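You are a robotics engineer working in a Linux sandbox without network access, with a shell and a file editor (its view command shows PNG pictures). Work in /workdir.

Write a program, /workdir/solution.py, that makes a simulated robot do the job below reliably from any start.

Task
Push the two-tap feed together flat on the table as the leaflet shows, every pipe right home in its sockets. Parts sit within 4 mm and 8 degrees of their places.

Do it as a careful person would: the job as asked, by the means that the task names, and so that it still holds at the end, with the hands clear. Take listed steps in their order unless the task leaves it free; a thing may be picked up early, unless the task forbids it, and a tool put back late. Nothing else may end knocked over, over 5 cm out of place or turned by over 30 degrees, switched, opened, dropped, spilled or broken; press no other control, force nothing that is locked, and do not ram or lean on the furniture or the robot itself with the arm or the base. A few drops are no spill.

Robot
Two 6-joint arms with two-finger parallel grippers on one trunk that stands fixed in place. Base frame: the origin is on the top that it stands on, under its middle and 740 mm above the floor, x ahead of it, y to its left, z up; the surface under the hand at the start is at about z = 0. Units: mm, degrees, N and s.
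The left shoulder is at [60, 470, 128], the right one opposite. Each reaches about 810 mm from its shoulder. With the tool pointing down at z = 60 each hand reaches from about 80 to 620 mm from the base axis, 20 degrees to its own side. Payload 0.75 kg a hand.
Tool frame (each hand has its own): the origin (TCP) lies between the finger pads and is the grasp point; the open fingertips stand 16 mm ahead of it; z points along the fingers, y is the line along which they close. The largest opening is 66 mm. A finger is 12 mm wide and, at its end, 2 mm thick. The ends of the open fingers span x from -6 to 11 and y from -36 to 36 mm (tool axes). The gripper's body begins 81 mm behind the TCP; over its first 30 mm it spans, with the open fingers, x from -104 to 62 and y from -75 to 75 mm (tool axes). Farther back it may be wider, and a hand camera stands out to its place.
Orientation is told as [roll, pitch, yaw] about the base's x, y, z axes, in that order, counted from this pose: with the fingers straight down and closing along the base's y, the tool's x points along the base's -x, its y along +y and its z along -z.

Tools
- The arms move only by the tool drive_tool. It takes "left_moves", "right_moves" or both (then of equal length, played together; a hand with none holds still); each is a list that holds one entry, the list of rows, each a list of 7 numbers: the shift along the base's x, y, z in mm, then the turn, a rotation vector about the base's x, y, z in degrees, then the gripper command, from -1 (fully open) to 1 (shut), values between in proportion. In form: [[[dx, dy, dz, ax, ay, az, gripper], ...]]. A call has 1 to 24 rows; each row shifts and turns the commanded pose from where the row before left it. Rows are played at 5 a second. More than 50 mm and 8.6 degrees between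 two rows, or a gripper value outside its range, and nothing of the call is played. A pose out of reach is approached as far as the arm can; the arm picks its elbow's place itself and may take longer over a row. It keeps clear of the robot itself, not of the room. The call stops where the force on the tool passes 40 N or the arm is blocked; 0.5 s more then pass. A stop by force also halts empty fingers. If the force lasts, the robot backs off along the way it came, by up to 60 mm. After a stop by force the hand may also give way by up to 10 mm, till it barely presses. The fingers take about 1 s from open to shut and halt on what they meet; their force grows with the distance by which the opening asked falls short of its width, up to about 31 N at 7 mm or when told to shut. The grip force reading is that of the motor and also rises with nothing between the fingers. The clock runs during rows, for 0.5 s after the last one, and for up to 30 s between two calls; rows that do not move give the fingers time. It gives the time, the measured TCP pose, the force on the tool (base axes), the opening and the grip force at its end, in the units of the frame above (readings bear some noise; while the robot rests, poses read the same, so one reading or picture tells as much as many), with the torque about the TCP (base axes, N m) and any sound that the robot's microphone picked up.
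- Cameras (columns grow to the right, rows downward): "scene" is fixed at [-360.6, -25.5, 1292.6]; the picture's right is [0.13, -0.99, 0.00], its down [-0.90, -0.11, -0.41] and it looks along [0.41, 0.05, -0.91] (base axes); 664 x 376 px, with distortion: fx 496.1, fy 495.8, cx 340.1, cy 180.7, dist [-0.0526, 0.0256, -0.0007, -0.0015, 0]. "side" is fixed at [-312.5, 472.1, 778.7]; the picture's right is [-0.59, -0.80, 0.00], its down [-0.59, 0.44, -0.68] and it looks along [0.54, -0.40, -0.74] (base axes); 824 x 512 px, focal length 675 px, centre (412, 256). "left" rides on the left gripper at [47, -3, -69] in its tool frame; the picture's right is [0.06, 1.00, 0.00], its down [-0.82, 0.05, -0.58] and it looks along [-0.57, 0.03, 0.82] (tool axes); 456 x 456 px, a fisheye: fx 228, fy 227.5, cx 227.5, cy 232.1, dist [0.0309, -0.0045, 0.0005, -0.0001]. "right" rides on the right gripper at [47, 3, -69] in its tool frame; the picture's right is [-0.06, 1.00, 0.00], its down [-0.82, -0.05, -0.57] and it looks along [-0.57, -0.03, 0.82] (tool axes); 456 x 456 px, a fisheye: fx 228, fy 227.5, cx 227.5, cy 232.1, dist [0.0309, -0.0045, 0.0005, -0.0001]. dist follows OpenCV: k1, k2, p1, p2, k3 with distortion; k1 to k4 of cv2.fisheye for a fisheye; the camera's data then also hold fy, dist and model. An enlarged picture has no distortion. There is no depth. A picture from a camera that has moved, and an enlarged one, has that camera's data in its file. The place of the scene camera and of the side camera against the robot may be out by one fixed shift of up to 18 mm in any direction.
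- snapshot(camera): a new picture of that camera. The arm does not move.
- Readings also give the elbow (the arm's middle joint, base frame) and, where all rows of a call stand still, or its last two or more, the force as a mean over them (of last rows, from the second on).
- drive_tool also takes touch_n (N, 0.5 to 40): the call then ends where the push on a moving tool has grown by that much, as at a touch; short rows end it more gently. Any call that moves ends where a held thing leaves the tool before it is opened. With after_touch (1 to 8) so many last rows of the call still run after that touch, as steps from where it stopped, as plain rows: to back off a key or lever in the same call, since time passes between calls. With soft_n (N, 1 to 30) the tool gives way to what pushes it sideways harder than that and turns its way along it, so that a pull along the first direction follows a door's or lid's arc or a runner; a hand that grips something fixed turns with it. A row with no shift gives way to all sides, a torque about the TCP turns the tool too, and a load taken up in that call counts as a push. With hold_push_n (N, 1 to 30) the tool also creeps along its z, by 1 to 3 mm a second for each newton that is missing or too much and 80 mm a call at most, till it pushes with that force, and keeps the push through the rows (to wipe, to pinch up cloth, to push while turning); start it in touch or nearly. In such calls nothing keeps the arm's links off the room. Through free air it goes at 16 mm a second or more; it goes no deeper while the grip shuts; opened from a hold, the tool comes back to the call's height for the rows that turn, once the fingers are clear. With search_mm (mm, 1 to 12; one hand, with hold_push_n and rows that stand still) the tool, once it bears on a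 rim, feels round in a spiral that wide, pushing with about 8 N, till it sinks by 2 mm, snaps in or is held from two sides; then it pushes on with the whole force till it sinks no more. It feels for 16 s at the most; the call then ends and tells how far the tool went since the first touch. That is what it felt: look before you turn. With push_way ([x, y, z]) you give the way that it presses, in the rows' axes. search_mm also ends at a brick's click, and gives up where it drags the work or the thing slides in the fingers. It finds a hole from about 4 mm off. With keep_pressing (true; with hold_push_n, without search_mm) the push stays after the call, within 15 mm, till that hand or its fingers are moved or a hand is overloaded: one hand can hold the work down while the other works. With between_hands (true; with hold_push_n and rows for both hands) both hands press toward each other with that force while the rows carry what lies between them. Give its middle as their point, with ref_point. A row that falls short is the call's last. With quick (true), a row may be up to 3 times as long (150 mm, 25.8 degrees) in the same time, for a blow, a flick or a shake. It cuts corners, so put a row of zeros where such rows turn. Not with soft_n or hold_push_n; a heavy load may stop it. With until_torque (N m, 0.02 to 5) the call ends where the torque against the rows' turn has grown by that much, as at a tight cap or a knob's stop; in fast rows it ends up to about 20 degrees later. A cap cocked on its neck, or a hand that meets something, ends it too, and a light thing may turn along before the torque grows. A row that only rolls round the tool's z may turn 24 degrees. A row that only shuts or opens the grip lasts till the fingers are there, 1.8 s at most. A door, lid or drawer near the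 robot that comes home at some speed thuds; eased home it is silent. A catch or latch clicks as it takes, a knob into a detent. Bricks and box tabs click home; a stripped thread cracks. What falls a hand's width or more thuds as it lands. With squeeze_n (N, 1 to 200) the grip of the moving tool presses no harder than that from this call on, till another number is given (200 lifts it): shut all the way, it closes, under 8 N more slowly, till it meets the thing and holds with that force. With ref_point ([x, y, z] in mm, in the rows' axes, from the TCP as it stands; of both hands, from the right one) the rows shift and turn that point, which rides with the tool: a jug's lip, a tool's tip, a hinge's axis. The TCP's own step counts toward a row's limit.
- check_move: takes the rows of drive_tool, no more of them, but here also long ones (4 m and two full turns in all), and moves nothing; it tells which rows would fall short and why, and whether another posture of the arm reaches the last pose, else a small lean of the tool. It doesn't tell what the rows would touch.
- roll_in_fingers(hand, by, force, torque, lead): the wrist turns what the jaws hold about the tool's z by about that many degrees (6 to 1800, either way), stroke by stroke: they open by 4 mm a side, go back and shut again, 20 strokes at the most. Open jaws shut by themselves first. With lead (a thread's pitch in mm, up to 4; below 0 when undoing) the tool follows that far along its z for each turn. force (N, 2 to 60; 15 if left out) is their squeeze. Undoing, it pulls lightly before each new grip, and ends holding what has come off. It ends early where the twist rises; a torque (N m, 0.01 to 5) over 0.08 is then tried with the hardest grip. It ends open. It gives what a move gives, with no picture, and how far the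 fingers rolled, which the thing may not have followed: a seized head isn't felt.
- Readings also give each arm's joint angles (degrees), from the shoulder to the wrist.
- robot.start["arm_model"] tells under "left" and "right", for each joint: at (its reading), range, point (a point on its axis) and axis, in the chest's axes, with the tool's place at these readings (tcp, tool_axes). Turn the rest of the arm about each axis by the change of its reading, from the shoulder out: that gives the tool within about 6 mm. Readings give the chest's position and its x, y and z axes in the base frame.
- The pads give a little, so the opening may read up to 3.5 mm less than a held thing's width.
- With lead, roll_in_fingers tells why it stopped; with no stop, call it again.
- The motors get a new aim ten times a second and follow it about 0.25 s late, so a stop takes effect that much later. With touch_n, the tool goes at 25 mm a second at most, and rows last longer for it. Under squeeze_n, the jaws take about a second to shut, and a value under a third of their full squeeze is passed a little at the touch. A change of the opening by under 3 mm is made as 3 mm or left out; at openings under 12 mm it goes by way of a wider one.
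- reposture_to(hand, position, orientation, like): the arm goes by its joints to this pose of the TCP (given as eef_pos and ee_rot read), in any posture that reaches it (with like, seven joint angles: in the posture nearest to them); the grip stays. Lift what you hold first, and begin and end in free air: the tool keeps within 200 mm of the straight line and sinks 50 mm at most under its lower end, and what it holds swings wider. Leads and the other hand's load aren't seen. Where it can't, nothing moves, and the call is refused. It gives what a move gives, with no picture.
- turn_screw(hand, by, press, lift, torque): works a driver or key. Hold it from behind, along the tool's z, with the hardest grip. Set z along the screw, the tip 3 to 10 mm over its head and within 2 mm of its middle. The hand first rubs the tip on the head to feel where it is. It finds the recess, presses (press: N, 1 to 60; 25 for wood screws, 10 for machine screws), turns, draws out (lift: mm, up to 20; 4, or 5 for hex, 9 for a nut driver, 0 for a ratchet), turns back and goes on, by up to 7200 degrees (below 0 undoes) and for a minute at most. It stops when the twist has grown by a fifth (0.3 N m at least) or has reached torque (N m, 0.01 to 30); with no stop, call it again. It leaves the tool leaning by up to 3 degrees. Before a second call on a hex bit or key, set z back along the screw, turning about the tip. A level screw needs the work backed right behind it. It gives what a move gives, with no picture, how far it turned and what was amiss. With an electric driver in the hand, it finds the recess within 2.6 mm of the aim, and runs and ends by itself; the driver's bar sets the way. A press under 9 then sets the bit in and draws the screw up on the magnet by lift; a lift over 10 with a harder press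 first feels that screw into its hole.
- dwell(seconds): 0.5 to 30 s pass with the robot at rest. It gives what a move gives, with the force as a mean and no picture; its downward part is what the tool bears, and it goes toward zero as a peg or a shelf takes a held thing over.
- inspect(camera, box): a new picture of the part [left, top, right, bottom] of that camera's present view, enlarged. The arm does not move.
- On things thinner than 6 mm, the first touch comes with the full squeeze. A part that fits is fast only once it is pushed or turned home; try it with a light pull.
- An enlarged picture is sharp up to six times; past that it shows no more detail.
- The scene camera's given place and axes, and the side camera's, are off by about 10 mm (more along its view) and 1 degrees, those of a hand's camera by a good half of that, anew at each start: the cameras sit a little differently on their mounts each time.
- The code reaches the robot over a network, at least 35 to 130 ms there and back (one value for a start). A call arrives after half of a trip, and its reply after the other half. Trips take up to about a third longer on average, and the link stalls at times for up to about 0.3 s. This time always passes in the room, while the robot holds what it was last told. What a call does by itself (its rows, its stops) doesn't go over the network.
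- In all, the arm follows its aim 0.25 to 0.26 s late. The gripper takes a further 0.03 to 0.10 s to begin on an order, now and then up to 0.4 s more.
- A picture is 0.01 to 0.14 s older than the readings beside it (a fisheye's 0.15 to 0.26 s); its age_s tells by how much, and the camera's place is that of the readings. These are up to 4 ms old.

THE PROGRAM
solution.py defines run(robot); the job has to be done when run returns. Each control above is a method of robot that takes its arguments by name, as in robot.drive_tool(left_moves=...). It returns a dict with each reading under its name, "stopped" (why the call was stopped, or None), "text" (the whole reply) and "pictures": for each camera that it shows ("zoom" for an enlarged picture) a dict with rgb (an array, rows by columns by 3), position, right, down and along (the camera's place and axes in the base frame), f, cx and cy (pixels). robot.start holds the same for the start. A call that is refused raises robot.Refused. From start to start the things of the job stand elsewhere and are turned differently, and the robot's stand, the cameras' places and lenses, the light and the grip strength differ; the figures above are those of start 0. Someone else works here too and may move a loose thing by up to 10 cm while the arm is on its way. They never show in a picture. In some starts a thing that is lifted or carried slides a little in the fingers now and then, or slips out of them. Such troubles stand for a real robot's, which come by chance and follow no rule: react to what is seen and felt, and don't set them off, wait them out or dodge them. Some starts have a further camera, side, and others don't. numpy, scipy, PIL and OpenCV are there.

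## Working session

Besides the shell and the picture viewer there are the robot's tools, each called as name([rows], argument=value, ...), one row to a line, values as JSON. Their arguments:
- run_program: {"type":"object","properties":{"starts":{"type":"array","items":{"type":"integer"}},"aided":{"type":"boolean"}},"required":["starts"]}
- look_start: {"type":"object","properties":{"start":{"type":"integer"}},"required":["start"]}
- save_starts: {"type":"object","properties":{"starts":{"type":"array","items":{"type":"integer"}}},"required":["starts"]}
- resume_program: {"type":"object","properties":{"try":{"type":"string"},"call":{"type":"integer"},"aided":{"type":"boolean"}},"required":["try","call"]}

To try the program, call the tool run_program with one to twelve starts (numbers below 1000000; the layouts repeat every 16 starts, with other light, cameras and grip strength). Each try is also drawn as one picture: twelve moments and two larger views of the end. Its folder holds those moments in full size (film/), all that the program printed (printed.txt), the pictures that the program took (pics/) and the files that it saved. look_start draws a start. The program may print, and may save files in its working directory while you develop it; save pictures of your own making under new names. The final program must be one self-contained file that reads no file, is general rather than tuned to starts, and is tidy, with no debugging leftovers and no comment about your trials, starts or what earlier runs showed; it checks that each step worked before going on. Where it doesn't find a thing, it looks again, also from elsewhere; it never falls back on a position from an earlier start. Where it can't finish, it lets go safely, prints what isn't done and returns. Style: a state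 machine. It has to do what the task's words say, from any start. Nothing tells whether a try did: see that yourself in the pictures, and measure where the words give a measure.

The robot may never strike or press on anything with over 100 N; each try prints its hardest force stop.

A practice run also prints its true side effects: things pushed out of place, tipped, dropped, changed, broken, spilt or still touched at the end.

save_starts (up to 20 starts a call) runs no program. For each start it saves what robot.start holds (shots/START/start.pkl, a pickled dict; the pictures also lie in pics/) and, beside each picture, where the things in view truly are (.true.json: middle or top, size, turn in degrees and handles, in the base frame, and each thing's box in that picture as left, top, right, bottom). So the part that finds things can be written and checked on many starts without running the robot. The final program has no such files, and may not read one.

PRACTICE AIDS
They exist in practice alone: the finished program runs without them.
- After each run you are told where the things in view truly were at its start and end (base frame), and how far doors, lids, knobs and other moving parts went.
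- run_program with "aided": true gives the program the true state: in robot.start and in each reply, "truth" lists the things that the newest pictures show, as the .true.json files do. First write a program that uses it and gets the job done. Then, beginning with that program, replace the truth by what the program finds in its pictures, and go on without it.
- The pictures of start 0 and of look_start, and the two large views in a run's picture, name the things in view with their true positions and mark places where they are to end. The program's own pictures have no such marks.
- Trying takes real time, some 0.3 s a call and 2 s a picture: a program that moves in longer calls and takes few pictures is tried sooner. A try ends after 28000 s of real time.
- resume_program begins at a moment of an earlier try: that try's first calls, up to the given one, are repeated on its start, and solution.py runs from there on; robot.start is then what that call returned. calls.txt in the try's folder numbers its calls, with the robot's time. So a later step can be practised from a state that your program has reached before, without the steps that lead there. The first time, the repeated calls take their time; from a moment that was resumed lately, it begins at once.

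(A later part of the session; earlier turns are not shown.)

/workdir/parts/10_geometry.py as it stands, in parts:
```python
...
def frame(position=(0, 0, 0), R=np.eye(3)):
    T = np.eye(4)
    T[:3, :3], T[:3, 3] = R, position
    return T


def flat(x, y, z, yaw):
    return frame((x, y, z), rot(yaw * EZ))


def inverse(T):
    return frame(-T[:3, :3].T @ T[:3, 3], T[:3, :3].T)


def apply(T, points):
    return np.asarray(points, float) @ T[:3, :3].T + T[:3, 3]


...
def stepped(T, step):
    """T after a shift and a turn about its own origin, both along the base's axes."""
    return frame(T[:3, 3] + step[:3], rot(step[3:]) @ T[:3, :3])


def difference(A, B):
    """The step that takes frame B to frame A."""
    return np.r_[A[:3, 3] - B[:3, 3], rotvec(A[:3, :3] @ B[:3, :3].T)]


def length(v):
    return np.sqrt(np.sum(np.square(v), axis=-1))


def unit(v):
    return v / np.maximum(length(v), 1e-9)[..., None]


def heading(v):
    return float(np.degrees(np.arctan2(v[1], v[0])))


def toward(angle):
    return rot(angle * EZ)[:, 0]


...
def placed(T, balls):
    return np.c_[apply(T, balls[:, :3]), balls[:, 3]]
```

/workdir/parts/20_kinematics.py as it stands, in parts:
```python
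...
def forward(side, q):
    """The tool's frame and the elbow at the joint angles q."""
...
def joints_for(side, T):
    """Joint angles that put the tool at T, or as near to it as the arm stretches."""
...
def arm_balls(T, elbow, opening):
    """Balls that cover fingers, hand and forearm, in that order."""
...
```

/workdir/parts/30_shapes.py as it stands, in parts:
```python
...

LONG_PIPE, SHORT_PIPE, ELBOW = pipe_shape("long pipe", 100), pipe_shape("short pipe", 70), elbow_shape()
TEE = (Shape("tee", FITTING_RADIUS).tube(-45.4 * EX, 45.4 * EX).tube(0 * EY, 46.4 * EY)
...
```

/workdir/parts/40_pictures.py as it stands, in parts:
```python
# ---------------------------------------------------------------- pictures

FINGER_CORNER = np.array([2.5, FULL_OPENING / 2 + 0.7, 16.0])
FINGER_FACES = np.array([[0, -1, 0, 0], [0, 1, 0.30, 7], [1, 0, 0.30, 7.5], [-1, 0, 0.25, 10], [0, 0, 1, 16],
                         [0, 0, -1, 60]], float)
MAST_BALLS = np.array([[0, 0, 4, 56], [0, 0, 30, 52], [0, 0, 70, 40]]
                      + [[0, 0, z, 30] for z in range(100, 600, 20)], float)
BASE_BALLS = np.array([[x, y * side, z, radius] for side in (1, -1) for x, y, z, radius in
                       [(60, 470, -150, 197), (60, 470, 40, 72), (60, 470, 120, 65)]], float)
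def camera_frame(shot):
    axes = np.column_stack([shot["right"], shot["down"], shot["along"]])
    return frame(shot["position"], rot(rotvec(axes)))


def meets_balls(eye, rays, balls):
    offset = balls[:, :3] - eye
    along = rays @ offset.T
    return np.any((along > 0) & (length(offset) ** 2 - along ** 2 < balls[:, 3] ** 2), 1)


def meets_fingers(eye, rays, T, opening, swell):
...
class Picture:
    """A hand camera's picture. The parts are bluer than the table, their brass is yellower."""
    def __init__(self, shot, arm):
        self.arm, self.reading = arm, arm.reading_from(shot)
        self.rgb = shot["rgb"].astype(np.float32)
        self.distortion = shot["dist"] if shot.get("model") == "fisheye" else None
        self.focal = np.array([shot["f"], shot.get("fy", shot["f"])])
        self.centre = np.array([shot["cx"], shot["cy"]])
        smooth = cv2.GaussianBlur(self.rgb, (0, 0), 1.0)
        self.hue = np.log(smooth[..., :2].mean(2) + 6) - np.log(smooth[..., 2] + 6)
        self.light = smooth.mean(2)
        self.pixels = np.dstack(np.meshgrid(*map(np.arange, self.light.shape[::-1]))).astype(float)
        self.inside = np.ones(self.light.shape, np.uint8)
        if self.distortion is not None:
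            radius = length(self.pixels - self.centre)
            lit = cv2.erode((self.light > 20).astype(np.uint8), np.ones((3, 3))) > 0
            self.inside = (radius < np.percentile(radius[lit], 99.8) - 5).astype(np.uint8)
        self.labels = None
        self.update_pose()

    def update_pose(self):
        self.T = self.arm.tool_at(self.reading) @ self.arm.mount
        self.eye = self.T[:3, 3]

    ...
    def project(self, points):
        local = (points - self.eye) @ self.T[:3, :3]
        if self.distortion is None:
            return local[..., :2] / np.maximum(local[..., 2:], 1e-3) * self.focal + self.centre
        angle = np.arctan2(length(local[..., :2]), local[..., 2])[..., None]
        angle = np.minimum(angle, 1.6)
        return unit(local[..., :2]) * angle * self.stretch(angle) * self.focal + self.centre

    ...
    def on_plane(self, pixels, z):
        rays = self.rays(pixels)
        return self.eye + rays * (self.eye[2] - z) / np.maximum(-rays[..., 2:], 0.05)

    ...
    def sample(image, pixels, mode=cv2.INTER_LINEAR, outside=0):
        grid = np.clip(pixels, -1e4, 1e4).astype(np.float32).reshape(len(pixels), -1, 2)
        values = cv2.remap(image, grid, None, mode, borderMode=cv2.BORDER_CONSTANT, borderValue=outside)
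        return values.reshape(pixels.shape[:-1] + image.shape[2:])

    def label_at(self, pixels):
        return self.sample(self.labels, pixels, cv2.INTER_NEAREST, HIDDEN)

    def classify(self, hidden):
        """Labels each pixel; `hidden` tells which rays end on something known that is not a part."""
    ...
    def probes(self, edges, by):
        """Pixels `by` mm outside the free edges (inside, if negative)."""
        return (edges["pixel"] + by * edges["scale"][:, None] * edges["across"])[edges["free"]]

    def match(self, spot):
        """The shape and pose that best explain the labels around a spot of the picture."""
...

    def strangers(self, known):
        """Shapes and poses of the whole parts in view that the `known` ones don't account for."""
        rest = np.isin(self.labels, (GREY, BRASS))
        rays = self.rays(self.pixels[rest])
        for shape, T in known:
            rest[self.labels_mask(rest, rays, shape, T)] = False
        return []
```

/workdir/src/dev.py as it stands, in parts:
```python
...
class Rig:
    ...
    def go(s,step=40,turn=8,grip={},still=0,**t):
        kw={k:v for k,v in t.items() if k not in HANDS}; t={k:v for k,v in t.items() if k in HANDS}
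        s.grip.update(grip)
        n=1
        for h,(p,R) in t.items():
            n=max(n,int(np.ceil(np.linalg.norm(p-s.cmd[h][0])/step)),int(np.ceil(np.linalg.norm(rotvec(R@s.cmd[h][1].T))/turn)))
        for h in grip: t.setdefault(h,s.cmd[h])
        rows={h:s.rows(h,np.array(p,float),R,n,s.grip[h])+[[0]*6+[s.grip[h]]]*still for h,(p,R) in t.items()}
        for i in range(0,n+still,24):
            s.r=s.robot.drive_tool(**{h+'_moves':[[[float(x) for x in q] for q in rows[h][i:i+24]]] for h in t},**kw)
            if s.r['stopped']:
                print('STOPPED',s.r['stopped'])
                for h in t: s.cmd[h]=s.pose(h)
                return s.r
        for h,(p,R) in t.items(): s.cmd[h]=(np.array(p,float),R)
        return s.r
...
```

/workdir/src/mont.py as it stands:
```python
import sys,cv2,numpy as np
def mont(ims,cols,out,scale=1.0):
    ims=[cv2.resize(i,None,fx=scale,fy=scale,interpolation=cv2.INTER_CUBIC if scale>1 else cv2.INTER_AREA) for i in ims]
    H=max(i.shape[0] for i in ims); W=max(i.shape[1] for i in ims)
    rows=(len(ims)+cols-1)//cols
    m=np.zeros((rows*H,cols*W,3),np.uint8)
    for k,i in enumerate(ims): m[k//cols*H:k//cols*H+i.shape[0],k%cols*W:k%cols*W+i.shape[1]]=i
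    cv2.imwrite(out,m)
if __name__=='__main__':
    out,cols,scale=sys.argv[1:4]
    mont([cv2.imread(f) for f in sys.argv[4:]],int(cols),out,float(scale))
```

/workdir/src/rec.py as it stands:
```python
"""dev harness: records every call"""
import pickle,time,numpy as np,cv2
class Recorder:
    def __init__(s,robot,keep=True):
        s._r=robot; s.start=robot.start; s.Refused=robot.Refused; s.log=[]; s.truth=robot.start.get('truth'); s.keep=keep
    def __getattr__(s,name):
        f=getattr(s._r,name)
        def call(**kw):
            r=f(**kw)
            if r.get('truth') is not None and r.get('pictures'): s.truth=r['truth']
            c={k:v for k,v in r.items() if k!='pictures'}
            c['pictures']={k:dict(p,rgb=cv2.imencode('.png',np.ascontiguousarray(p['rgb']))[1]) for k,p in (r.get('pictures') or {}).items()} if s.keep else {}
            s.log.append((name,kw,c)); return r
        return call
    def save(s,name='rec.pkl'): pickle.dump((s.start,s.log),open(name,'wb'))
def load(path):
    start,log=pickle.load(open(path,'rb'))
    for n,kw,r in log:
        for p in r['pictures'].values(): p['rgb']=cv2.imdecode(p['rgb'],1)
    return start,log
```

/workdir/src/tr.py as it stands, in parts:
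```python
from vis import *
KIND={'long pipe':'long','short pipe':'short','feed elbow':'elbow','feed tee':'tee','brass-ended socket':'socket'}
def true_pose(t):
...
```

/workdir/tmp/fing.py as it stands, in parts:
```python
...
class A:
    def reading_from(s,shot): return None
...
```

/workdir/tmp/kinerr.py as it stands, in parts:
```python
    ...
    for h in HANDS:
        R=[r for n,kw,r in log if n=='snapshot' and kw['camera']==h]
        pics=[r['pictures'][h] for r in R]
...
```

View /workdir/tmp/a.png

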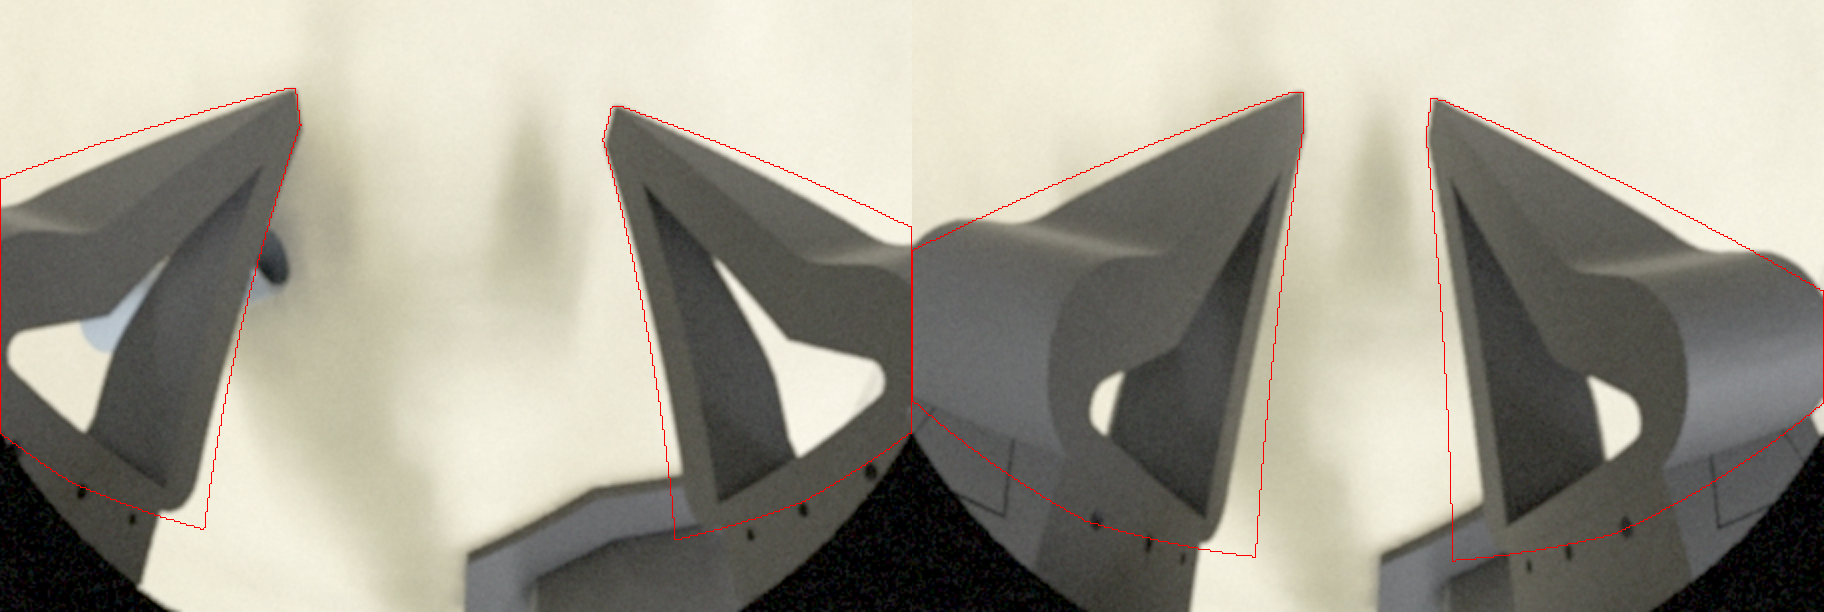

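```bash
cd /workdir; python3 - <<'E'
s=open('parts/40_pictures.py').read()
s=s.replace('''FINGER_FACES = np.array([[0, -1, 0, 0], [0, 1, 0.30, 7], [1, 0, 0.30, 7.5], [-1, 0, 0.25, 10], [0, 0, 1, 16],
                         [0, 0, -1, 60]], float)''','''FINGER_FACES = np.array([[0, -1, -0.02, -0.3], [0, 1, 0.3, 7], [1, 0, 0.27, 6.9], [-1, 0, 0.22, 9.5],
                         [0, 0, 1, 16], [0, 0, -1, 85]])''')
s=s.replace("self.arm, self.reading = arm, arm.reading_from(shot)","self.arm, self.joints = arm, arm.joints")
s=s.replace("self.arm.tool_at(self.reading)","self.arm.tool_at(self.joints)")
s=s[:s.index("    def strangers(self, known):")]+'''    def support(self, edges):
        """How many edge points can be judged, and the shares with the part inside and none outside."""
        inner, outer = (self.label_at(self.probes(edges, by)[None])[0] for by in (-4, 4))
        shown = inner != HIDDEN
        if shown.sum() < 20:
            return 0, 1.0, 1.0
        return shown.sum(), np.isin(inner[shown], (GREY, BRASS)).mean(), (outer != GREY).mean()

    def strangers(self, known):
        """Scores, shapes and poses of whole parts in view that the `known` ones don't account for."""
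        rest = np.isin(self.labels, (GREY, BRASS))
        rays, unexplained = self.rays(self.pixels[rest]), np.ones(rest.sum(), bool)
        for shape, T in known:
            near = unexplained & meets_balls(self.eye, rays, np.array([[*T[:3, 3], 65]]))
            unexplained[near] = np.isinf(shape.hit(T, self.eye, rays[near], swell=3))
        rest[rest] = unexplained
        rest = cv2.morphologyEx(rest.astype(np.uint8), cv2.MORPH_CLOSE, np.ones((3, 3)))
        count, blobs, sizes, spots = cv2.connectedComponentsWithStats(cv2.morphologyEx(rest, cv2.MORPH_OPEN, np.ones((3, 3))))
        found = []
        for index in range(1, count):
            distance = length(self.on_plane(spots[index], 15) - self.eye)
            area = sizes[index, 4] * (distance / self.focal[0]) ** 2
            if distance > 2.2 * self.eye[2] or not 600 < area < 9000:
                continue
            blob = (blobs == index).astype(np.uint8)
            ring = self.labels[cv2.dilate(blob, np.ones((13, 13))) > cv2.dilate(blob, np.ones((7, 7)))]
            if (ring == TABLE).mean() > 0.5:
                found.append(self.match(spots[index]))
        return sorted((match for match in found if match[0] > 0.7), key=lambda match: -match[0])


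def find_mount(arm, shots):
    """The camera's true place on the hand, from the corners of the open fingertips, or None."""
    pictures = [Picture(shot, arm) for shot in shots]
    light = np.max([shot["rgb"].mean(2) / np.percentile(shot["rgb"].mean(2), 80) for shot in shots], 0)
    picture, rays = pictures[-1], []
    for side in (-1, 1):
        expected = picture.project(apply(arm.tool, FINGER_CORNER * [1, side, 1]))
        pixels = expected + np.dstack(np.meshgrid(*[np.arange(-45, 45, 0.25)] * 2))
        patch = picture.sample(light.astype(np.float32), pixels, cv2.INTER_CUBIC)
        dark = pixels[patch < (np.percentile(patch, 5) + np.percentile(patch, 70)) / 2]
        rays.append(picture.rays(dark[np.argmin(dark @ [0.5 * side, 1])]) @ arm.tool[:3, :3])
    normal = unit(np.cross(*rays))
    turn = rot(np.degrees(np.cross(unit(EY - normal[1] * normal), EY)))
    rays = np.array(rays) @ turn.T
    ranges = np.linalg.lstsq(np.c_[-rays[0], rays[1]], 2 * FINGER_CORNER[1] * EY, rcond=None)[0]
    mount = frame(FINGER_CORNER * [1, 0, 1] - ranges @ rays / 2, turn @ arm.mount[:3, :3])
    change = difference(mount, arm.given_mount)
    return mount if length(change[:3]) < 22 and length(change[3:]) < 2.5 else None


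class Leaflet:
    """The standing leaflet: a tent whose frame lies in the middle of its front foot, x pointing back."""

    WIDTH, DEPTH, HEIGHT, LEAN = 420.0, 195.0, 268.0, np.radians(20)

    def __init__(self, T):
        self.T = T
        cosine, sine = np.cos(self.LEAN), np.sin(self.LEAN)
        self.faces = np.array([[-cosine, 0, sine, 0], [cosine, 0, sine, cosine * self.DEPTH], [0, 0, 1, self.HEIGHT],
                               [0, 1, 0, self.WIDTH / 2], [0, -1, 0, self.WIDTH / 2]])

    def gap(self, balls):
        beyond = apply(inverse(self.T), balls[:, :3]) @ self.faces[:, :3].T - self.faces[:, 3]
        pair = np.c_[beyond[:, :3].max(1), beyond[:, 3:].max(1)]
        return (length(np.maximum(pair, 0)) + np.minimum(pair.max(1), 0) - balls[:, 3]).min()

    @classmethod
    def find(cls, pictures, cell=4.0):
        """Looks for a straight foot with printed paper behind it and bare table in front and beside it."""
        grid = np.dstack(np.meshgrid(np.arange(-500, 700, cell), np.arange(-600, 600, cell), [0.0]))
        votes = np.zeros(grid.shape[:2], np.float32)
        for picture in pictures:
            picture.update_pose()
            shade = picture.shade * picture.rgb.mean(2) / np.maximum(picture.light, 1)
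            blank = cv2.morphologyEx(shade, cv2.MORPH_CLOSE, np.ones((7, 7)))
            table = picture.labels == TABLE
            ink = (shade < 0.6 * blank) & (blank > 0.7) & (cv2.blur(table * 1.0, (9, 9)) < 0.1) & (picture.inside > 0)
            printed = (cv2.blur(ink * 1.0, (45, 45)) > 0.012) & np.isin(picture.labels, (PAPER, GREY))
            votes += picture.sample((1.0 * printed - table).astype(np.float32), picture.project(grid))
        votes = np.clip(votes, -1, 1)
        offsets = cell * np.dstack(np.meshgrid(*[np.arange(-64, 65)] * 2, [0.0]))

        def best(yaw):
            back, aside = np.moveaxis(np.abs(offsets @ rot(yaw * EZ) - 30 * EX)[..., :2], 2, 0)
            inner = np.clip((30 - back) / cell + 0.5, 0, 1) * np.clip((cls.WIDTH / 2 - aside) / cell + 0.5, 0, 1)
            outer = (offsets @ toward(yaw) > -25) & (offsets @ toward(yaw) < 60) & (aside < cls.WIDTH / 2 + 25)
            kernel = (2 * inner - outer).astype(np.float32)
            score = cv2.filter2D(votes, -1, kernel, borderType=cv2.BORDER_CONSTANT) / np.abs(kernel).sum()
            score[(grid - 150 * EX) @ toward(yaw) < 0] = -1
            return score.max(), yaw, grid.reshape(-1, 3)[score.argmax()]

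        yaw = max(map(best, range(0, 360, 6)), key=lambda entry: entry[0])[1]
        score, yaw, foot = max(map(best, range(yaw - 5, yaw + 6)), key=lambda entry: entry[0])
        cls.score = score
        return cls(flat(*foot, yaw)) if score > 0.5 else None


'''
open('parts/40_pictures.py','w').write(s)
E
cat > parts/50_arm.py <<'E'
# ---------------------------------------------------------------- an arm

DEAD_BAND = np.array([0.13, 0.6, 0.4, 0.3, 0.2, 0.35])


class Arm:
    """One arm. Its true pose is the read one, corrected by `errors`: six joint offsets, a shift and a tilt."""

    def __init__(self, name, index, start):
        self.name, self.side, self.slots = name, 1 - 2 * index, slice(12 * index, 12 * index + 12)
        self.errors, self.held, self.grip = np.zeros(12), None, -1.0
        self.read(start)
        self.given_mount = inverse(forward(self.side, self.joints)[0]) @ camera_frame(start["pictures"][name])
        self.mount, self.last_seen = self.given_mount, self.tool
        self.command, self.slack, self.sag = self.joints, np.zeros(6), np.zeros(6)

    def read(self, reply):
        roll, pitch, yaw = reply[self.name + "_ee_rot"]
        axes = rot(yaw * EZ) @ rot(pitch * EY) @ rot(roll * EX) @ np.diag([-1.0, 1, -1])
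        self.joints = joints_for(self.side, frame(reply[self.name + "_eef_pos"], axes))
        self.opening = reply[self.name + "_grip_width"]
        self.force = np.array(reply.get(self.name + "_mean force", reply[self.name + "_contact_force"]))

    def read_picture(self, shot):
        self.joints = joints_for(self.side, camera_frame(shot) @ inverse(self.given_mount))

    def tool_at(self, joints, errors=None):
        errors = self.errors if errors is None else errors
        T = forward(self.side, joints + errors[:6])[0]
        return frame(T[:3, 3] + errors[6:9], T[:3, :3] @ rot(errors[9:]))

    @property
    def tool(self):
        return self.tool_at(self.joints)

    def joints_to(self, T):
        """The readings at which the tool truly stands at T."""
        bare = frame(T[:3, 3] - self.errors[6:9], T[:3, :3] @ rot(-self.errors[9:]))
        return joints_for(self.side, bare) - self.errors[:6]

    def balls(self, joints=None, opening=None):
        joints = self.joints if joints is None else joints
        return arm_balls(self.tool_at(joints), forward(self.side, joints)[1], opening or self.opening)

    def rows(self, path, pace):
        """Rows that lead the readings along a path of joint angles, allowing for sag and friction."""
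        rows, here = [], self.joints
        for target in path:
            change = difference(*(forward(self.side, q)[0] for q in (target, here)))
            count = int(max(length(change[:3]) / pace, length(change[3:]) / 6, np.abs(target - here).max() / 6)) + 1
            moving = np.abs(target - here) > 0.04
            self.slack = np.where(moving, DEAD_BAND * np.sign(target - here), self.slack)
            for joints in np.linspace(here, np.where(moving, target, here), count + 1)[1:]:
                command = joints - self.sag + self.slack
                step = difference(*(forward(self.side, q)[0] for q in (command, self.command)))
                pieces = int(max(length(step[:3]) / 48, length(step[3:]) / 8.3)) + 1
                rows += [[*step / pieces, self.grip]] * pieces
                self.command = command
            here = joints
        return rows


E
cat > parts/60_map.py <<'E'
# ---------------------------------------------------------------- what is known of the table

SEARCH = ((8, False), (5, False), (2.5, False), (1.2, True), (0.7, True))
WIDE_SEARCH = ((18, False), (14, False), (10, False), *SEARCH)


def twist_about(point):
    """Turns a shift and a turn about `point` into the same motion about the base's origin."""
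    return np.block([[np.eye(3), np.radians(np.cross(np.eye(3), point))], [np.zeros((3, 3)), np.eye(3)]])


def levers(points, directions):
    """How far points move along their directions for each unit of a motion about the base's origin."""
    return np.c_[directions, np.radians(np.cross(points, directions))]


class Part:
    """One part. `local` is its pose on the table, or in the hand of the arm that holds it; None if unknown."""

    def __init__(self, shape, index):
        self.shape, self.slots = shape, slice(24 + 6 * index, 30 + 6 * index)
        self.local, self.arm, self.fitted = None, None, False
        self.seen, self.agreement = 0, 0.0

    @property
    def T(self):
        return self.arm.tool @ self.local if self.arm else self.local

    @property
    def balls(self):
        return placed(self.T, self.shape.balls)

    @property
    def loose(self):
        return self.local is not None and not self.arm and not self.fitted


class Joint:
    """A port of a part that goes into, or over, a port of a part that is already in the feed."""

    def __init__(self, part, port, parent, parent_port):
        self.part, self.port, self.parent, self.parent_port = part, port, parent, parent_port

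    def frames(self):
        return self.part.T @ self.part.shape.ports[self.port], self.parent.T @ self.parent.shape.ports[self.parent_port]

    def state(self):
        """Depth, then the part's sideways offset and its turn against the parent's port (base axes)."""
        own, other = self.frames()
        axis, offset = (own if self.parent.shape.is_pipe else other)[:3, 0], own[:3, 3] - other[:3, 3]
        return (offset @ unit(own[:3, 0] - other[:3, 0]), offset - (offset @ axis) * axis,
                np.degrees(np.cross(own[:3, 0], other[:3, 0])))


class Map:
    """The parts' poses and the arms' errors, estimated together from the hand cameras' pictures."""

    def __init__(self, arms):
        self.arms, self.joints, self.leaflet = arms, [], None
        shapes = [shape for shape, count in KIT.items() for _ in range(count)]
        self.parts = [Part(shape, index) for index, shape in enumerate(shapes)]
        arm_spread = [1.5, 0.7, 0.7, 3, 2, 3, 3, 3, 2, 0.7, 0.7, 0.5]
        self.covariance = np.diag(np.square(arm_spread * 2 + [1.0] * 6 * len(shapes)))
        self.jumps = np.zeros(len(self.covariance))

    @property
    def known(self):
        return [part for part in self.parts if part.local is not None]

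    def blur(self, item, spread):
        self.covariance[item.slots, item.slots] += np.diag(np.square(spread))

    def reset(self, part, local, spread):
        part.local = local
        self.covariance[part.slots], self.covariance[:, part.slots] = 0, 0
        self.blur(part, spread)

    def lay(self, part, T, spread=15.0):
        """Notes that a part lies flat on the table at about T."""
        part.arm = None
        self.reset(part, flat(*T[:2, 3], part.shape.radius, heading(T[:3, 0])), [spread, spread, 0.1, 0.1, 0.1, spread])

    def attach(self, part, arm):
        """Notes that the fingers have shut on a part, which centres it between them."""
        local = inverse(arm.tool) @ part.T
        legs = [local @ port for port in part.shape.ports]
        leg = min(legs, key=lambda port: abs(port[1, 3]) + 20 * abs(port[1, 0]) + 0.1 * length(port[:3, 3]))
        axis = leg[:3, 0]
        contact = leg[:3, 3] + axis * ((8 * EZ - leg[:3, 3]) @ axis)
        turn = rot(np.degrees(np.cross(axis, unit(axis * [1, 0, 1]))))
        local = frame(contact * [1, 0, 1], turn) @ frame(-contact) @ local
        part.arm, arm.held = arm, part
        self.reset(part, local, [1.0, 1.0, 1.0, 1.0, 1.0, 1.0])

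    def detach(self, arm):
        part, T = arm.held, arm.held.T
        arm.held = None
        self.lay(part, T, 3.0)

    def hidden(self, eye, rays, fixtures=False):
        """Which rays meet the robot itself."""
        met = np.zeros(len(rays), bool)
        for arm in self.arms:
            met |= meets_fingers(eye, rays, arm.tool, arm.opening, 1.0)
            if length(apply(arm.tool, arm.mount[:3, 3]) - eye) > 20:
                met |= meets_balls(eye, rays, arm.balls()[2 * len(FINGER_BALLS) - 1:])
        return met | meets_balls(eye, rays, MAST_BALLS[:12]) | meets_balls(eye, rays, BASE_BALLS[[1, 2, 4, 5]])

    def edges(self, picture, part, poses):
        T = poses[part]
        others = [(other.shape, at) for other, at in poses.items()
                  if other is not part and length(at[:3, 3] - T[:3, 3]) < 130]
        return picture.edges(part.shape, T, others, self.hidden)

    def in_view(self, picture, poses):
        margin = 60 * picture.focal[0] / picture.eye[2]
        return [part for part, T in poses.items() if length(T[:3, 3] - picture.eye) < 2.5 * picture.eye[2] + 60
                and np.all(np.abs(picture.project(T[:3, 3]) - np.array(picture.light.shape[::-1]) / 2)
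                           < np.array(picture.light.shape[::-1]) / 2 + margin)]

    def observe(self, wide, close=(), search=SEARCH):
        """Brings the map up to date with whole pictures and, if given, enlarged ones."""
        self.let_time_pass()
        newcomers = []
        for picture in wide:
            picture.classify(self.hidden)
            newcomers += self.reconcile(picture)
        self.adjust([*wide, *close], search)
        for picture in wide:
            poses = {part: part.T for part in self.known}
            for part in self.in_view(picture, poses):
                if part.loose and (picture.support(self.edges(picture, part, poses))[1] < 0.55
                                   or part in newcomers and part.agreement < 0.55):
                    part.local = None

    def let_time_pass(self):
        for arm in self.arms:
            moved = difference(arm.tool, arm.last_seen)
            travel = min(length(moved[:3]) + 2 * length(moved[3:]), 100) + (15 if arm.held else 0)
            self.blur(arm, [0] * 6 + [0.1 + 0.008 * travel] * 3 + [0.02 + 0.002 * travel] * 3)
            arm.last_seen = arm.tool
        for part in self.known:
            self.blur(part, [0.2, 0.2, 0, 0, 0, 0.2] if part.loose else
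                      [0.5, 0.1, 0.3, 0.1, 0.4, 0.1] if part.arm else [0.8, 0.8, 0.8, 0.6, 0.6, 0.6])

    def reconcile(self, picture):
        """Finds loose parts that are not where the map has them; returns those that it has entered anew."""
        poses = {part: part.T for part in self.known}
        sure = [part for part in self.known if not part.loose]
        for part in self.in_view(picture, poses):
            count, inside, outside = picture.support(self.edges(picture, part, poses))
            if part.loose and count and min(inside, outside) > 0.9:
                sure.append(part)
        newcomers = []
        for _, shape, T in picture.strangers([(part.shape, poses[part]) for part in sure]):
            rivals = [part for part in self.parts if part.shape is shape and part not in sure]
            if not rivals:
                continue
            distances = [50 if part.local is None else length(part.T[:3, 3] - T[:3, 3]) for part in rivals]
            part = rivals[int(np.argmin(distances))]
            sure.append(part)
            if part.local is not None:
                if shape.is_pipe and T[:3, 0] @ part.T[:3, 0] < 0:
                    T = T @ flat(0, 0, 0, 180)
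                jump = difference(T, part.T)
                J = levers(np.tile(T[:3, 3], (2, 1)), np.eye(3)[:2]) @ (self.motion(part) - self.motion(picture.arm))
                if abs(jump[5]) < 15 and length(jump[:3]) < 4 + 3 * np.sqrt(np.trace(J @ self.covariance @ J.T)):
                    part.local = T
                    self.jumps[part.slots] += jump
                    continue
            self.lay(part, T)
            newcomers.append(part)
        return newcomers

    def motion(self, item):
        """How an arm's hand or a part moves, about the base's origin, with each of the unknowns."""
        J = np.zeros((6, len(self.covariance)))
        if isinstance(item, Arm):
            tool = item.tool
            steps = [difference(item.tool_at(item.joints, item.errors + step), tool) for step in 0.1 * np.eye(12)]
            J[:, item.slots] = twist_about(tool[:3, 3]) @ np.transpose(steps) / 0.1
        elif item.arm:
            J += self.motion(item.arm)
            J[:, item.slots] = twist_about(item.T[:3, 3]) @ np.kron(np.eye(2), item.arm.tool[:3, :3])
        else:
            J[:, item.slots] = twist_about(item.T[:3, 3])
        return J

    def ties(self, motions):
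        """Weighted equations for what is known without looking: joints are coaxial, the feed lies flat."""
        equations = [np.zeros((0, len(self.covariance) + 1))]
        for joint in self.joints:
            depth, offset, turn = joint.state()
            own, other = joint.frames()
            port = own if joint.part.shape.is_pipe else other
            axes = own[:3, :3].T
            rows = np.vstack([levers(np.tile(port[:3, 3], (3, 1)), axes), np.c_[np.zeros((2, 3)), axes[1:]]])
            wanted = np.r_[joint.depth - depth, -axes[1:] @ offset, -axes[1:] @ turn]
            equations.append(np.c_[rows @ (motions[joint.part] - motions[joint.parent]), wanted]
                             / np.array([[3.0], [0.5], [0.5], [1.5], [1.5]]))
        lifted = any(arm.held and arm.held.fitted for arm in self.arms)
        for part in self.known:
            if part.fitted and not lifted:
                ends = apply(part.T, [port[:3, 3] for port in part.shape.ports] + [np.zeros(3)])
                rows = levers(ends, np.tile(EZ, (len(ends), 1))) @ motions[part]
                equations.append(np.c_[rows, FITTING_RADIUS - ends[:, 2]] / (2.0 if part.shape.is_pipe else 0.4))
            if part.fitted and len(part.shape.ports) < 3 and part.shape is not ELBOW and not part.arm:
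                equations.append(np.r_[np.r_[np.zeros(3), part.T[:3, 0]] @ motions[part], 0][None])
        return np.vstack(equations)

    def adjust(self, pictures, search):
        """Moves parts and hands till the parts' outlines lie on the edges in the pictures."""
        size, prior = len(self.covariance), np.linalg.inv(self.covariance)
        away, self.jumps = self.jumps, np.zeros(size)
        for reach, sharp in [(0, False)] * bool(self.joints) + list(search):
            motions = {item: self.motion(item) for item in self.arms + self.known}
            poses, blocks = {part: part.T for part in self.known}, []
            for picture in pictures if reach else ():
                picture.update_pose()
                for part in self.in_view(picture, poses):
                    edges = self.edges(picture, part, poses)
                    if len(edges["point"]) >= 8:
                        J = levers(edges["point"], edges["normal"]) @ (motions[part] - motions[picture.arm])
                        blocks.append((part, J, edges["scale"], *picture.offsets(edges, reach, sharp)))
            ties = self.ties(motions)
            base, pull = prior + ties[:, :-1].T @ ties[:, :-1], ties[:, :-1].T @ ties[:, -1] - prior @ away
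            step, biases = np.zeros(size), [0.0] * len(blocks)
            for lenience in (4, 2, 1, 1):
                H, g, fits = base.copy(), pull.copy(), []
                for index, (part, J, scale, offsets, clear) in enumerate(blocks):
                    noise = np.hypot(0.5 / scale, 0.1) if sharp else np.hypot(1 / scale, 0.5)
                    miss = (offsets - J @ step - biases[index]) / np.maximum(0.7 * noise, reach * (0.15 if sharp else 0.3))
                    weights = clear / (1 + (miss / lenience) ** 2) ** 2 / (2 * noise) ** 2
                    shared = weights / (weights.sum() + (0.4 * noise.mean()) ** -2)
                    biases[index] = shared @ (offsets - J @ step)
                    weighted = (J - shared @ J).T * weights
                    H, g = H + weighted @ J, g + weighted @ offsets
                    fits.append((part, (np.abs(miss) < 2) & (clear > 0.3)))
                step = np.linalg.solve(H, g)
            away += step
            for arm in self.arms:
                arm.errors = arm.errors + step[arm.slots]
            for part in self.known:
                part.local = stepped(part.local, step[part.slots])
        self.covariance = np.linalg.inv(H)
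        for picture in pictures:
            picture.update_pose()
        for part in self.parts:
            good = np.concatenate([[]] + [good for other, good in fits if other is part])
            part.seen, part.agreement = good.sum(), good.sum() / max(len(good), 1)


E
cat > src/load.py <<'E'
import glob,sys,types
def load(upto='99'):
    m=types.ModuleType('feed'); src=''.join(open(f).read() for f in sorted(glob.glob('/workdir/parts/*.py')) if f.split('/')[-1][:2]<=upto)
    open('/workdir/tmp/feed_cat.py','w').write(src)
    exec(compile(src,'/workdir/tmp/feed_cat.py','exec'),m.__dict__); return m
E
cat > src/dv.py <<'E'
import numpy as np,cv2
from mont import mont
np.set_printoptions(precision=1,suppress=True,linewidth=200)
NAMES={'long pipe':'long pipe','short pipe':'short pipe','feed elbow':'elbow','feed tee':'tee','brass-ended socket':'socket'}
def true_origin(t):
    c=np.array(t['centre'],float); a=np.radians(t['yaw']); u=np.array([np.cos(a),np.sin(a),0]); v=np.array([-u[1],u[0],0])
    return c-15.5*v if t['name']=='feed tee' else c-15.5*(u+v) if t['name']=='feed elbow' else c
def part_error(part,truth):
    c=[true_origin(t) for t in truth if NAMES.get(t['name'])==part.shape.name]
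    return min((part.T[:3,3]-x for x in c),key=np.linalg.norm) if c else np.full(3,np.nan)
def overlay(M,pic,scale=2,labels=False,gamma=1):
    im=((pic.rgb[...,::-1]/255)**gamma*255).astype(np.uint8)
    if labels and pic.labels is not None:
        col=np.array([[0,0,0],[255,0,0],[0,255,255],[255,255,255],[80,0,80]],np.uint8)[pic.labels]; im=np.where((pic.labels>0)[...,None],im//2+col//2,im)
    im=cv2.resize(im,None,fx=scale,fy=scale,interpolation=cv2.INTER_CUBIC)
    poses={p:p.T for p in M.known}
    for p in M.in_view(pic,poses):
        e=M.edges(pic,p,poses)
        for u,f in zip(e['pixel'],e['free']): cv2.circle(im,tuple(int(round(x)) for x in ((u+.5)*scale-.5)*16),16,(0,0,255) if f else (0,255,0),-1,cv2.LINE_AA,4)
    return im
E
cat > tmp/surv.py <<'E'
import sys,time; sys.path.insert(0,'src')
import rec,load
from dv import *
F=load.load('60')
for path in sys.argv[2:]:
    st,log=rec.load(path); T={}
    for n,kw,r in log:
        for t in r.get('truth') or []: T[(t['name'],tuple(t['centre']))]=t
    T=list(T.values())
    arms=[F.Arm(h,i,st) for i,h in enumerate(('left','right'))]; M=F.Map(arms); A={a.name:a for a in arms}
    for a in arms:
        S=[r['pictures'][a.name] for n,kw,r in log if n=='snapshot' and kw['camera']==a.name]
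        m=F.find_mount(a,S[:3]); m2=F.find_mount(a,S[3:6]); print(a.name,None if m is None else F.difference(m,a.mount),None if m2 is None else F.difference(m2,a.mount)); a.mount=m if m is not None else m2
    pics=[];ims=[]
    for n,kw,r in log:
        if n=='drive_tool':
            for a in arms: a.read(r)
        elif len(pics)<int(sys.argv[1]):
            a=A[kw['camera']]; shot=r['pictures'][a.name]; a.read_picture(shot); t=time.time(); p=F.Picture(shot,a); before=a.tool; M.observe([p]); pics.append(p)
            if len(sys.argv)==3: print(len(pics),'%.2f'%(time.time()-t),F.difference(a.tool,before),' '.join('%s%d/%.1f'%(x.shape.name[:2],x.seen,x.agreement) if x.local is not None else '--' for x in M.parts))
            ims.append(overlay(M,p,1,True))
    print(path,len(M.known),np.array([part_error(p,T)[:2] for p in M.known]).T,[a.errors for a in arms])
    t=time.time(); L=F.Leaflet.find(pics[:12]); lt=[t for t in T if 'leaflet' in t['name']][0]
    print('leaflet %.2f'%F.Leaflet.score,L and F.apply(L.T,[96.5,0,0]),L and F.heading(L.T[:3,0])-90,lt['centre'],lt['yaw'],'%.1fs'%(time.time()-t))
mont(ims[:12],4,'tmp/a.png',1)
E
python3 tmp/surv.py 12 runs/013_start11/rec.pkl
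```

```text
left [-6.7 -3.4 -2.4  0.1 -0.  -0.2] [-6.7 -3.3 -2.4  0.1 -0.  -0.2]
right [-5.1 -2.9 -8.6 -0.1  0.   0.2] [-5.1 -2.9 -8.6 -0.1  0.   0.2]
1 0.83 [-0.1  2.1  1.9  0.4  1.   1.2] -- -- -- el75/0.8 el88/0.9 -- -- -- -- --
2 1.18 [-1.4 -1.  -0.3 -2.  -1.1 -0.8] -- -- -- el0/0.0 el91/0.7 -- -- -- so77/0.9 so87/1.0
3 1.11 [-2.5 -1.1 -0.5  0.3 -1.3  1.7] te116/0.9 lo84/0.8 -- el18/0.3 el63/0.8 -- -- -- so18/0.8 so108/0.9
4 1.00 [-5.3 -0.9 -2.6  0.2 -0.7 -0.5] te143/0.8 lo73/0.7 -- el73/0.7 el105/0.8 sh78/0.9 -- -- so0/0.0 so74/0.9Traceback (most recent call last):
  File "/workdir/tmp/surv.py", line 19, in <module>
    a=A[kw['camera']]; shot=r['pictures'][a.name]; a.read_picture(shot); t=time.time(); p=F.Picture(shot,a); before=a.tool; M.observe([p]); pics.append(p)
                                                                                                                            ~~~~~~~~~^^^^^
  File "/workdir/tmp/feed_cat.py", line 704, in observe
    newcomers += self.reconcile(picture)
                 ~~~~~~~~~~~~~~^^^^^^^^^
  File "/workdir/tmp/feed_cat.py", line 728, in reconcile
    count, inside, outside = picture.support(self.edges(picture, part, poses))
                             ~~~~~~~~~~~~~~~^^^^^^^^^^^^^^^^^^^^^^^^^^^^^^^^^^
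  File "/workdir/tmp/feed_cat.py", line 420, in support
    inner, outer = (self.label_at(self.probes(edges, by)[None])[0] for by in (-4, 4))
    ^^^^^^^^^^^^
  File "/workdir/tmp/feed_cat.py", line 420, in <genexpr>
    inner, outer = (self.label_at(self.probes(edges, by)[None])[0] for by in (-4, 4))
                    ~~~~~~~~~~~~~^^^^^^^^^^^^^^^^^^^^^^^^^^^^^^
  File "/workdir/tmp/feed_cat.py", line 335, in label_at
    return self.sample(self.labels, pixels, cv2.INTER_NEAREST, HIDDEN)
           ~~~~~~~~~~~^^^^^^^^^^^^^^^^^^^^^^^^^^^^^^^^^^^^^^^^^^^^^^^^
  File "/workdir/tmp/feed_cat.py", line 331, in sample
    values = cv2.remap(image, grid, None, mode, borderMode=cv2.BORDER_CONSTANT, borderValue=outside)
cv2.error: OpenCV(4.12.0) /io/opencv/modules/imgproc/src/imgwarp.cpp:1703: error: (-215:Assertion failed) !_map1.empty() in function 'remap'
```

```bash
cd /workdir; python3 - <<'E'
s=open('parts/40_pictures.py').read()
s=s.replace('''        grid = np.clip(pixels, -1e4''','''        if not pixels.size:
            return np.zeros(pixels.shape[:-1], image.dtype)
        grid = np.clip(pixels, -1e4''')
s=s.replace("(self.label_at(self.probes(edges, by)[None])[0] for by in (-4, 4))","(self.label_at(self.probes(edges, by)) for by in (-4, 4))")
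open('parts/40_pictures.py','w').write(s)
E
python3 tmp/surv.py 12 runs/013_start11/rec.pkl
```

```text
left [-6.7 -3.4 -2.4  0.1 -0.  -0.2] [-6.7 -3.3 -2.4  0.1 -0.  -0.2]
right [-5.1 -2.9 -8.6 -0.1  0.   0.2] [-5.1 -2.9 -8.6 -0.1  0.   0.2]
1 0.84 [-0.1  2.1  1.9  0.4  1.   1.2] -- -- -- el75/0.8 el88/0.9 -- -- -- -- --
2 1.14 [-1.4 -1.  -0.3 -2.  -1.1 -0.8] -- -- -- el0/0.0 el91/0.7 -- -- -- so77/0.9 so87/1.0
3 1.09 [-2.5 -1.1 -0.5  0.3 -1.3  1.7] te116/0.9 lo84/0.8 -- el18/0.3 el63/0.8 -- -- -- so18/0.8 so108/0.9
4 1.03 [-5.3 -0.9 -2.6  0.2 -0.7 -0.5] te143/0.8 lo73/0.7 -- el73/0.7 el105/0.8 sh78/0.9 -- -- so0/0.0 so74/0.9
5 0.68 [ 3.1 -1.8  2.4  0.6 -1.2 -0.2] te87/0.9 lo62/0.6 -- el70/0.7 el31/0.8 sh0/0.0 sh52/0.6 -- so0/0.0 so25/0.9
6 1.12 [ 8.1  1.4  2.3 -0.4 -1.5  0.3] te100/0.8 lo65/0.9 -- el0/0.0 el0/0.0 sh29/0.6 sh72/0.8 sh84/0.9 so83/0.9 so78/0.9
7 1.10 [-0.5 -3.8 -1.7  0.7  0.6  0.1] te119/0.9 lo89/0.8 lo75/0.7 el86/0.9 el36/0.7 sh0/0.0 sh60/0.8 -- so56/0.8 so80/0.9
8 1.19 [ 3.7  4.1 -1.1 -0.5  0.2  0.2] te109/0.8 lo107/1.0 lo109/1.0 el91/0.9 el98/0.8 sh26/0.7 sh70/1.0 -- so85/1.0 so77/0.9
9 0.78 [-2.6  0.1 -0.2  0.2  0.5 -0. ] te127/0.9 lo104/0.9 lo29/1.0 el56/1.0 el91/0.9 sh0/0.0 sh55/0.8 -- so0/0.0 so75/0.8
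10 1.16 [-4.1 -0.3  0.  -0.2  0.1  0.1] te63/0.7 lo110/1.0 lo110/1.0 el0/0.0 el102/0.8 sh51/0.7 sh76/1.0 sh76/0.8 so23/0.7 so78/0.9
11 0.54 [-0.2  0.9  1.  -0.1 -0.1 -0.1] te88/0.9 lo45/0.9 lo47/0.9 el81/0.8 el86/0.9 sh0/0.0 sh47/0.9 sh0/0.0 so0/0.0 so0/0.0
12 0.68 [-0.4 -0.9  1.5  0.1 -0.   0.1] te101/1.0 lo0/0.0 lo40/0.8 el0/0.0 el84/0.8 sh81/0.9 sh40/0.8 sh24/0.9 so78/0.9 so58/0.9
runs/013_start11/rec.pkl 10 [[ -1.   -0.3  -0.1  -0.3  -0.   -0.3 -45.3  -0.7  -0.1  -0.5]
 [ -1.8  -1.3  -1.8  -1.2  -2.   -0.6 236.9  -0.8  -1.2  -2.1]] [array([ 0.2, -0.8,  0.1, -0.4,  0.5,  3.7, -0.3, -7.2, -0.3,  0.5,  1.3, -0.3]), array([ 1.2, -1.2,  0.8, -2.6,  0.1,  2.3,  0.4,  9. , -0.1,  0.2,  0.8,  0.1])]
leaflet 0.93 [516.  -21.9   0. ] -84.0 [514.0, -25.0, 133.0] -84.0 0.6s
```

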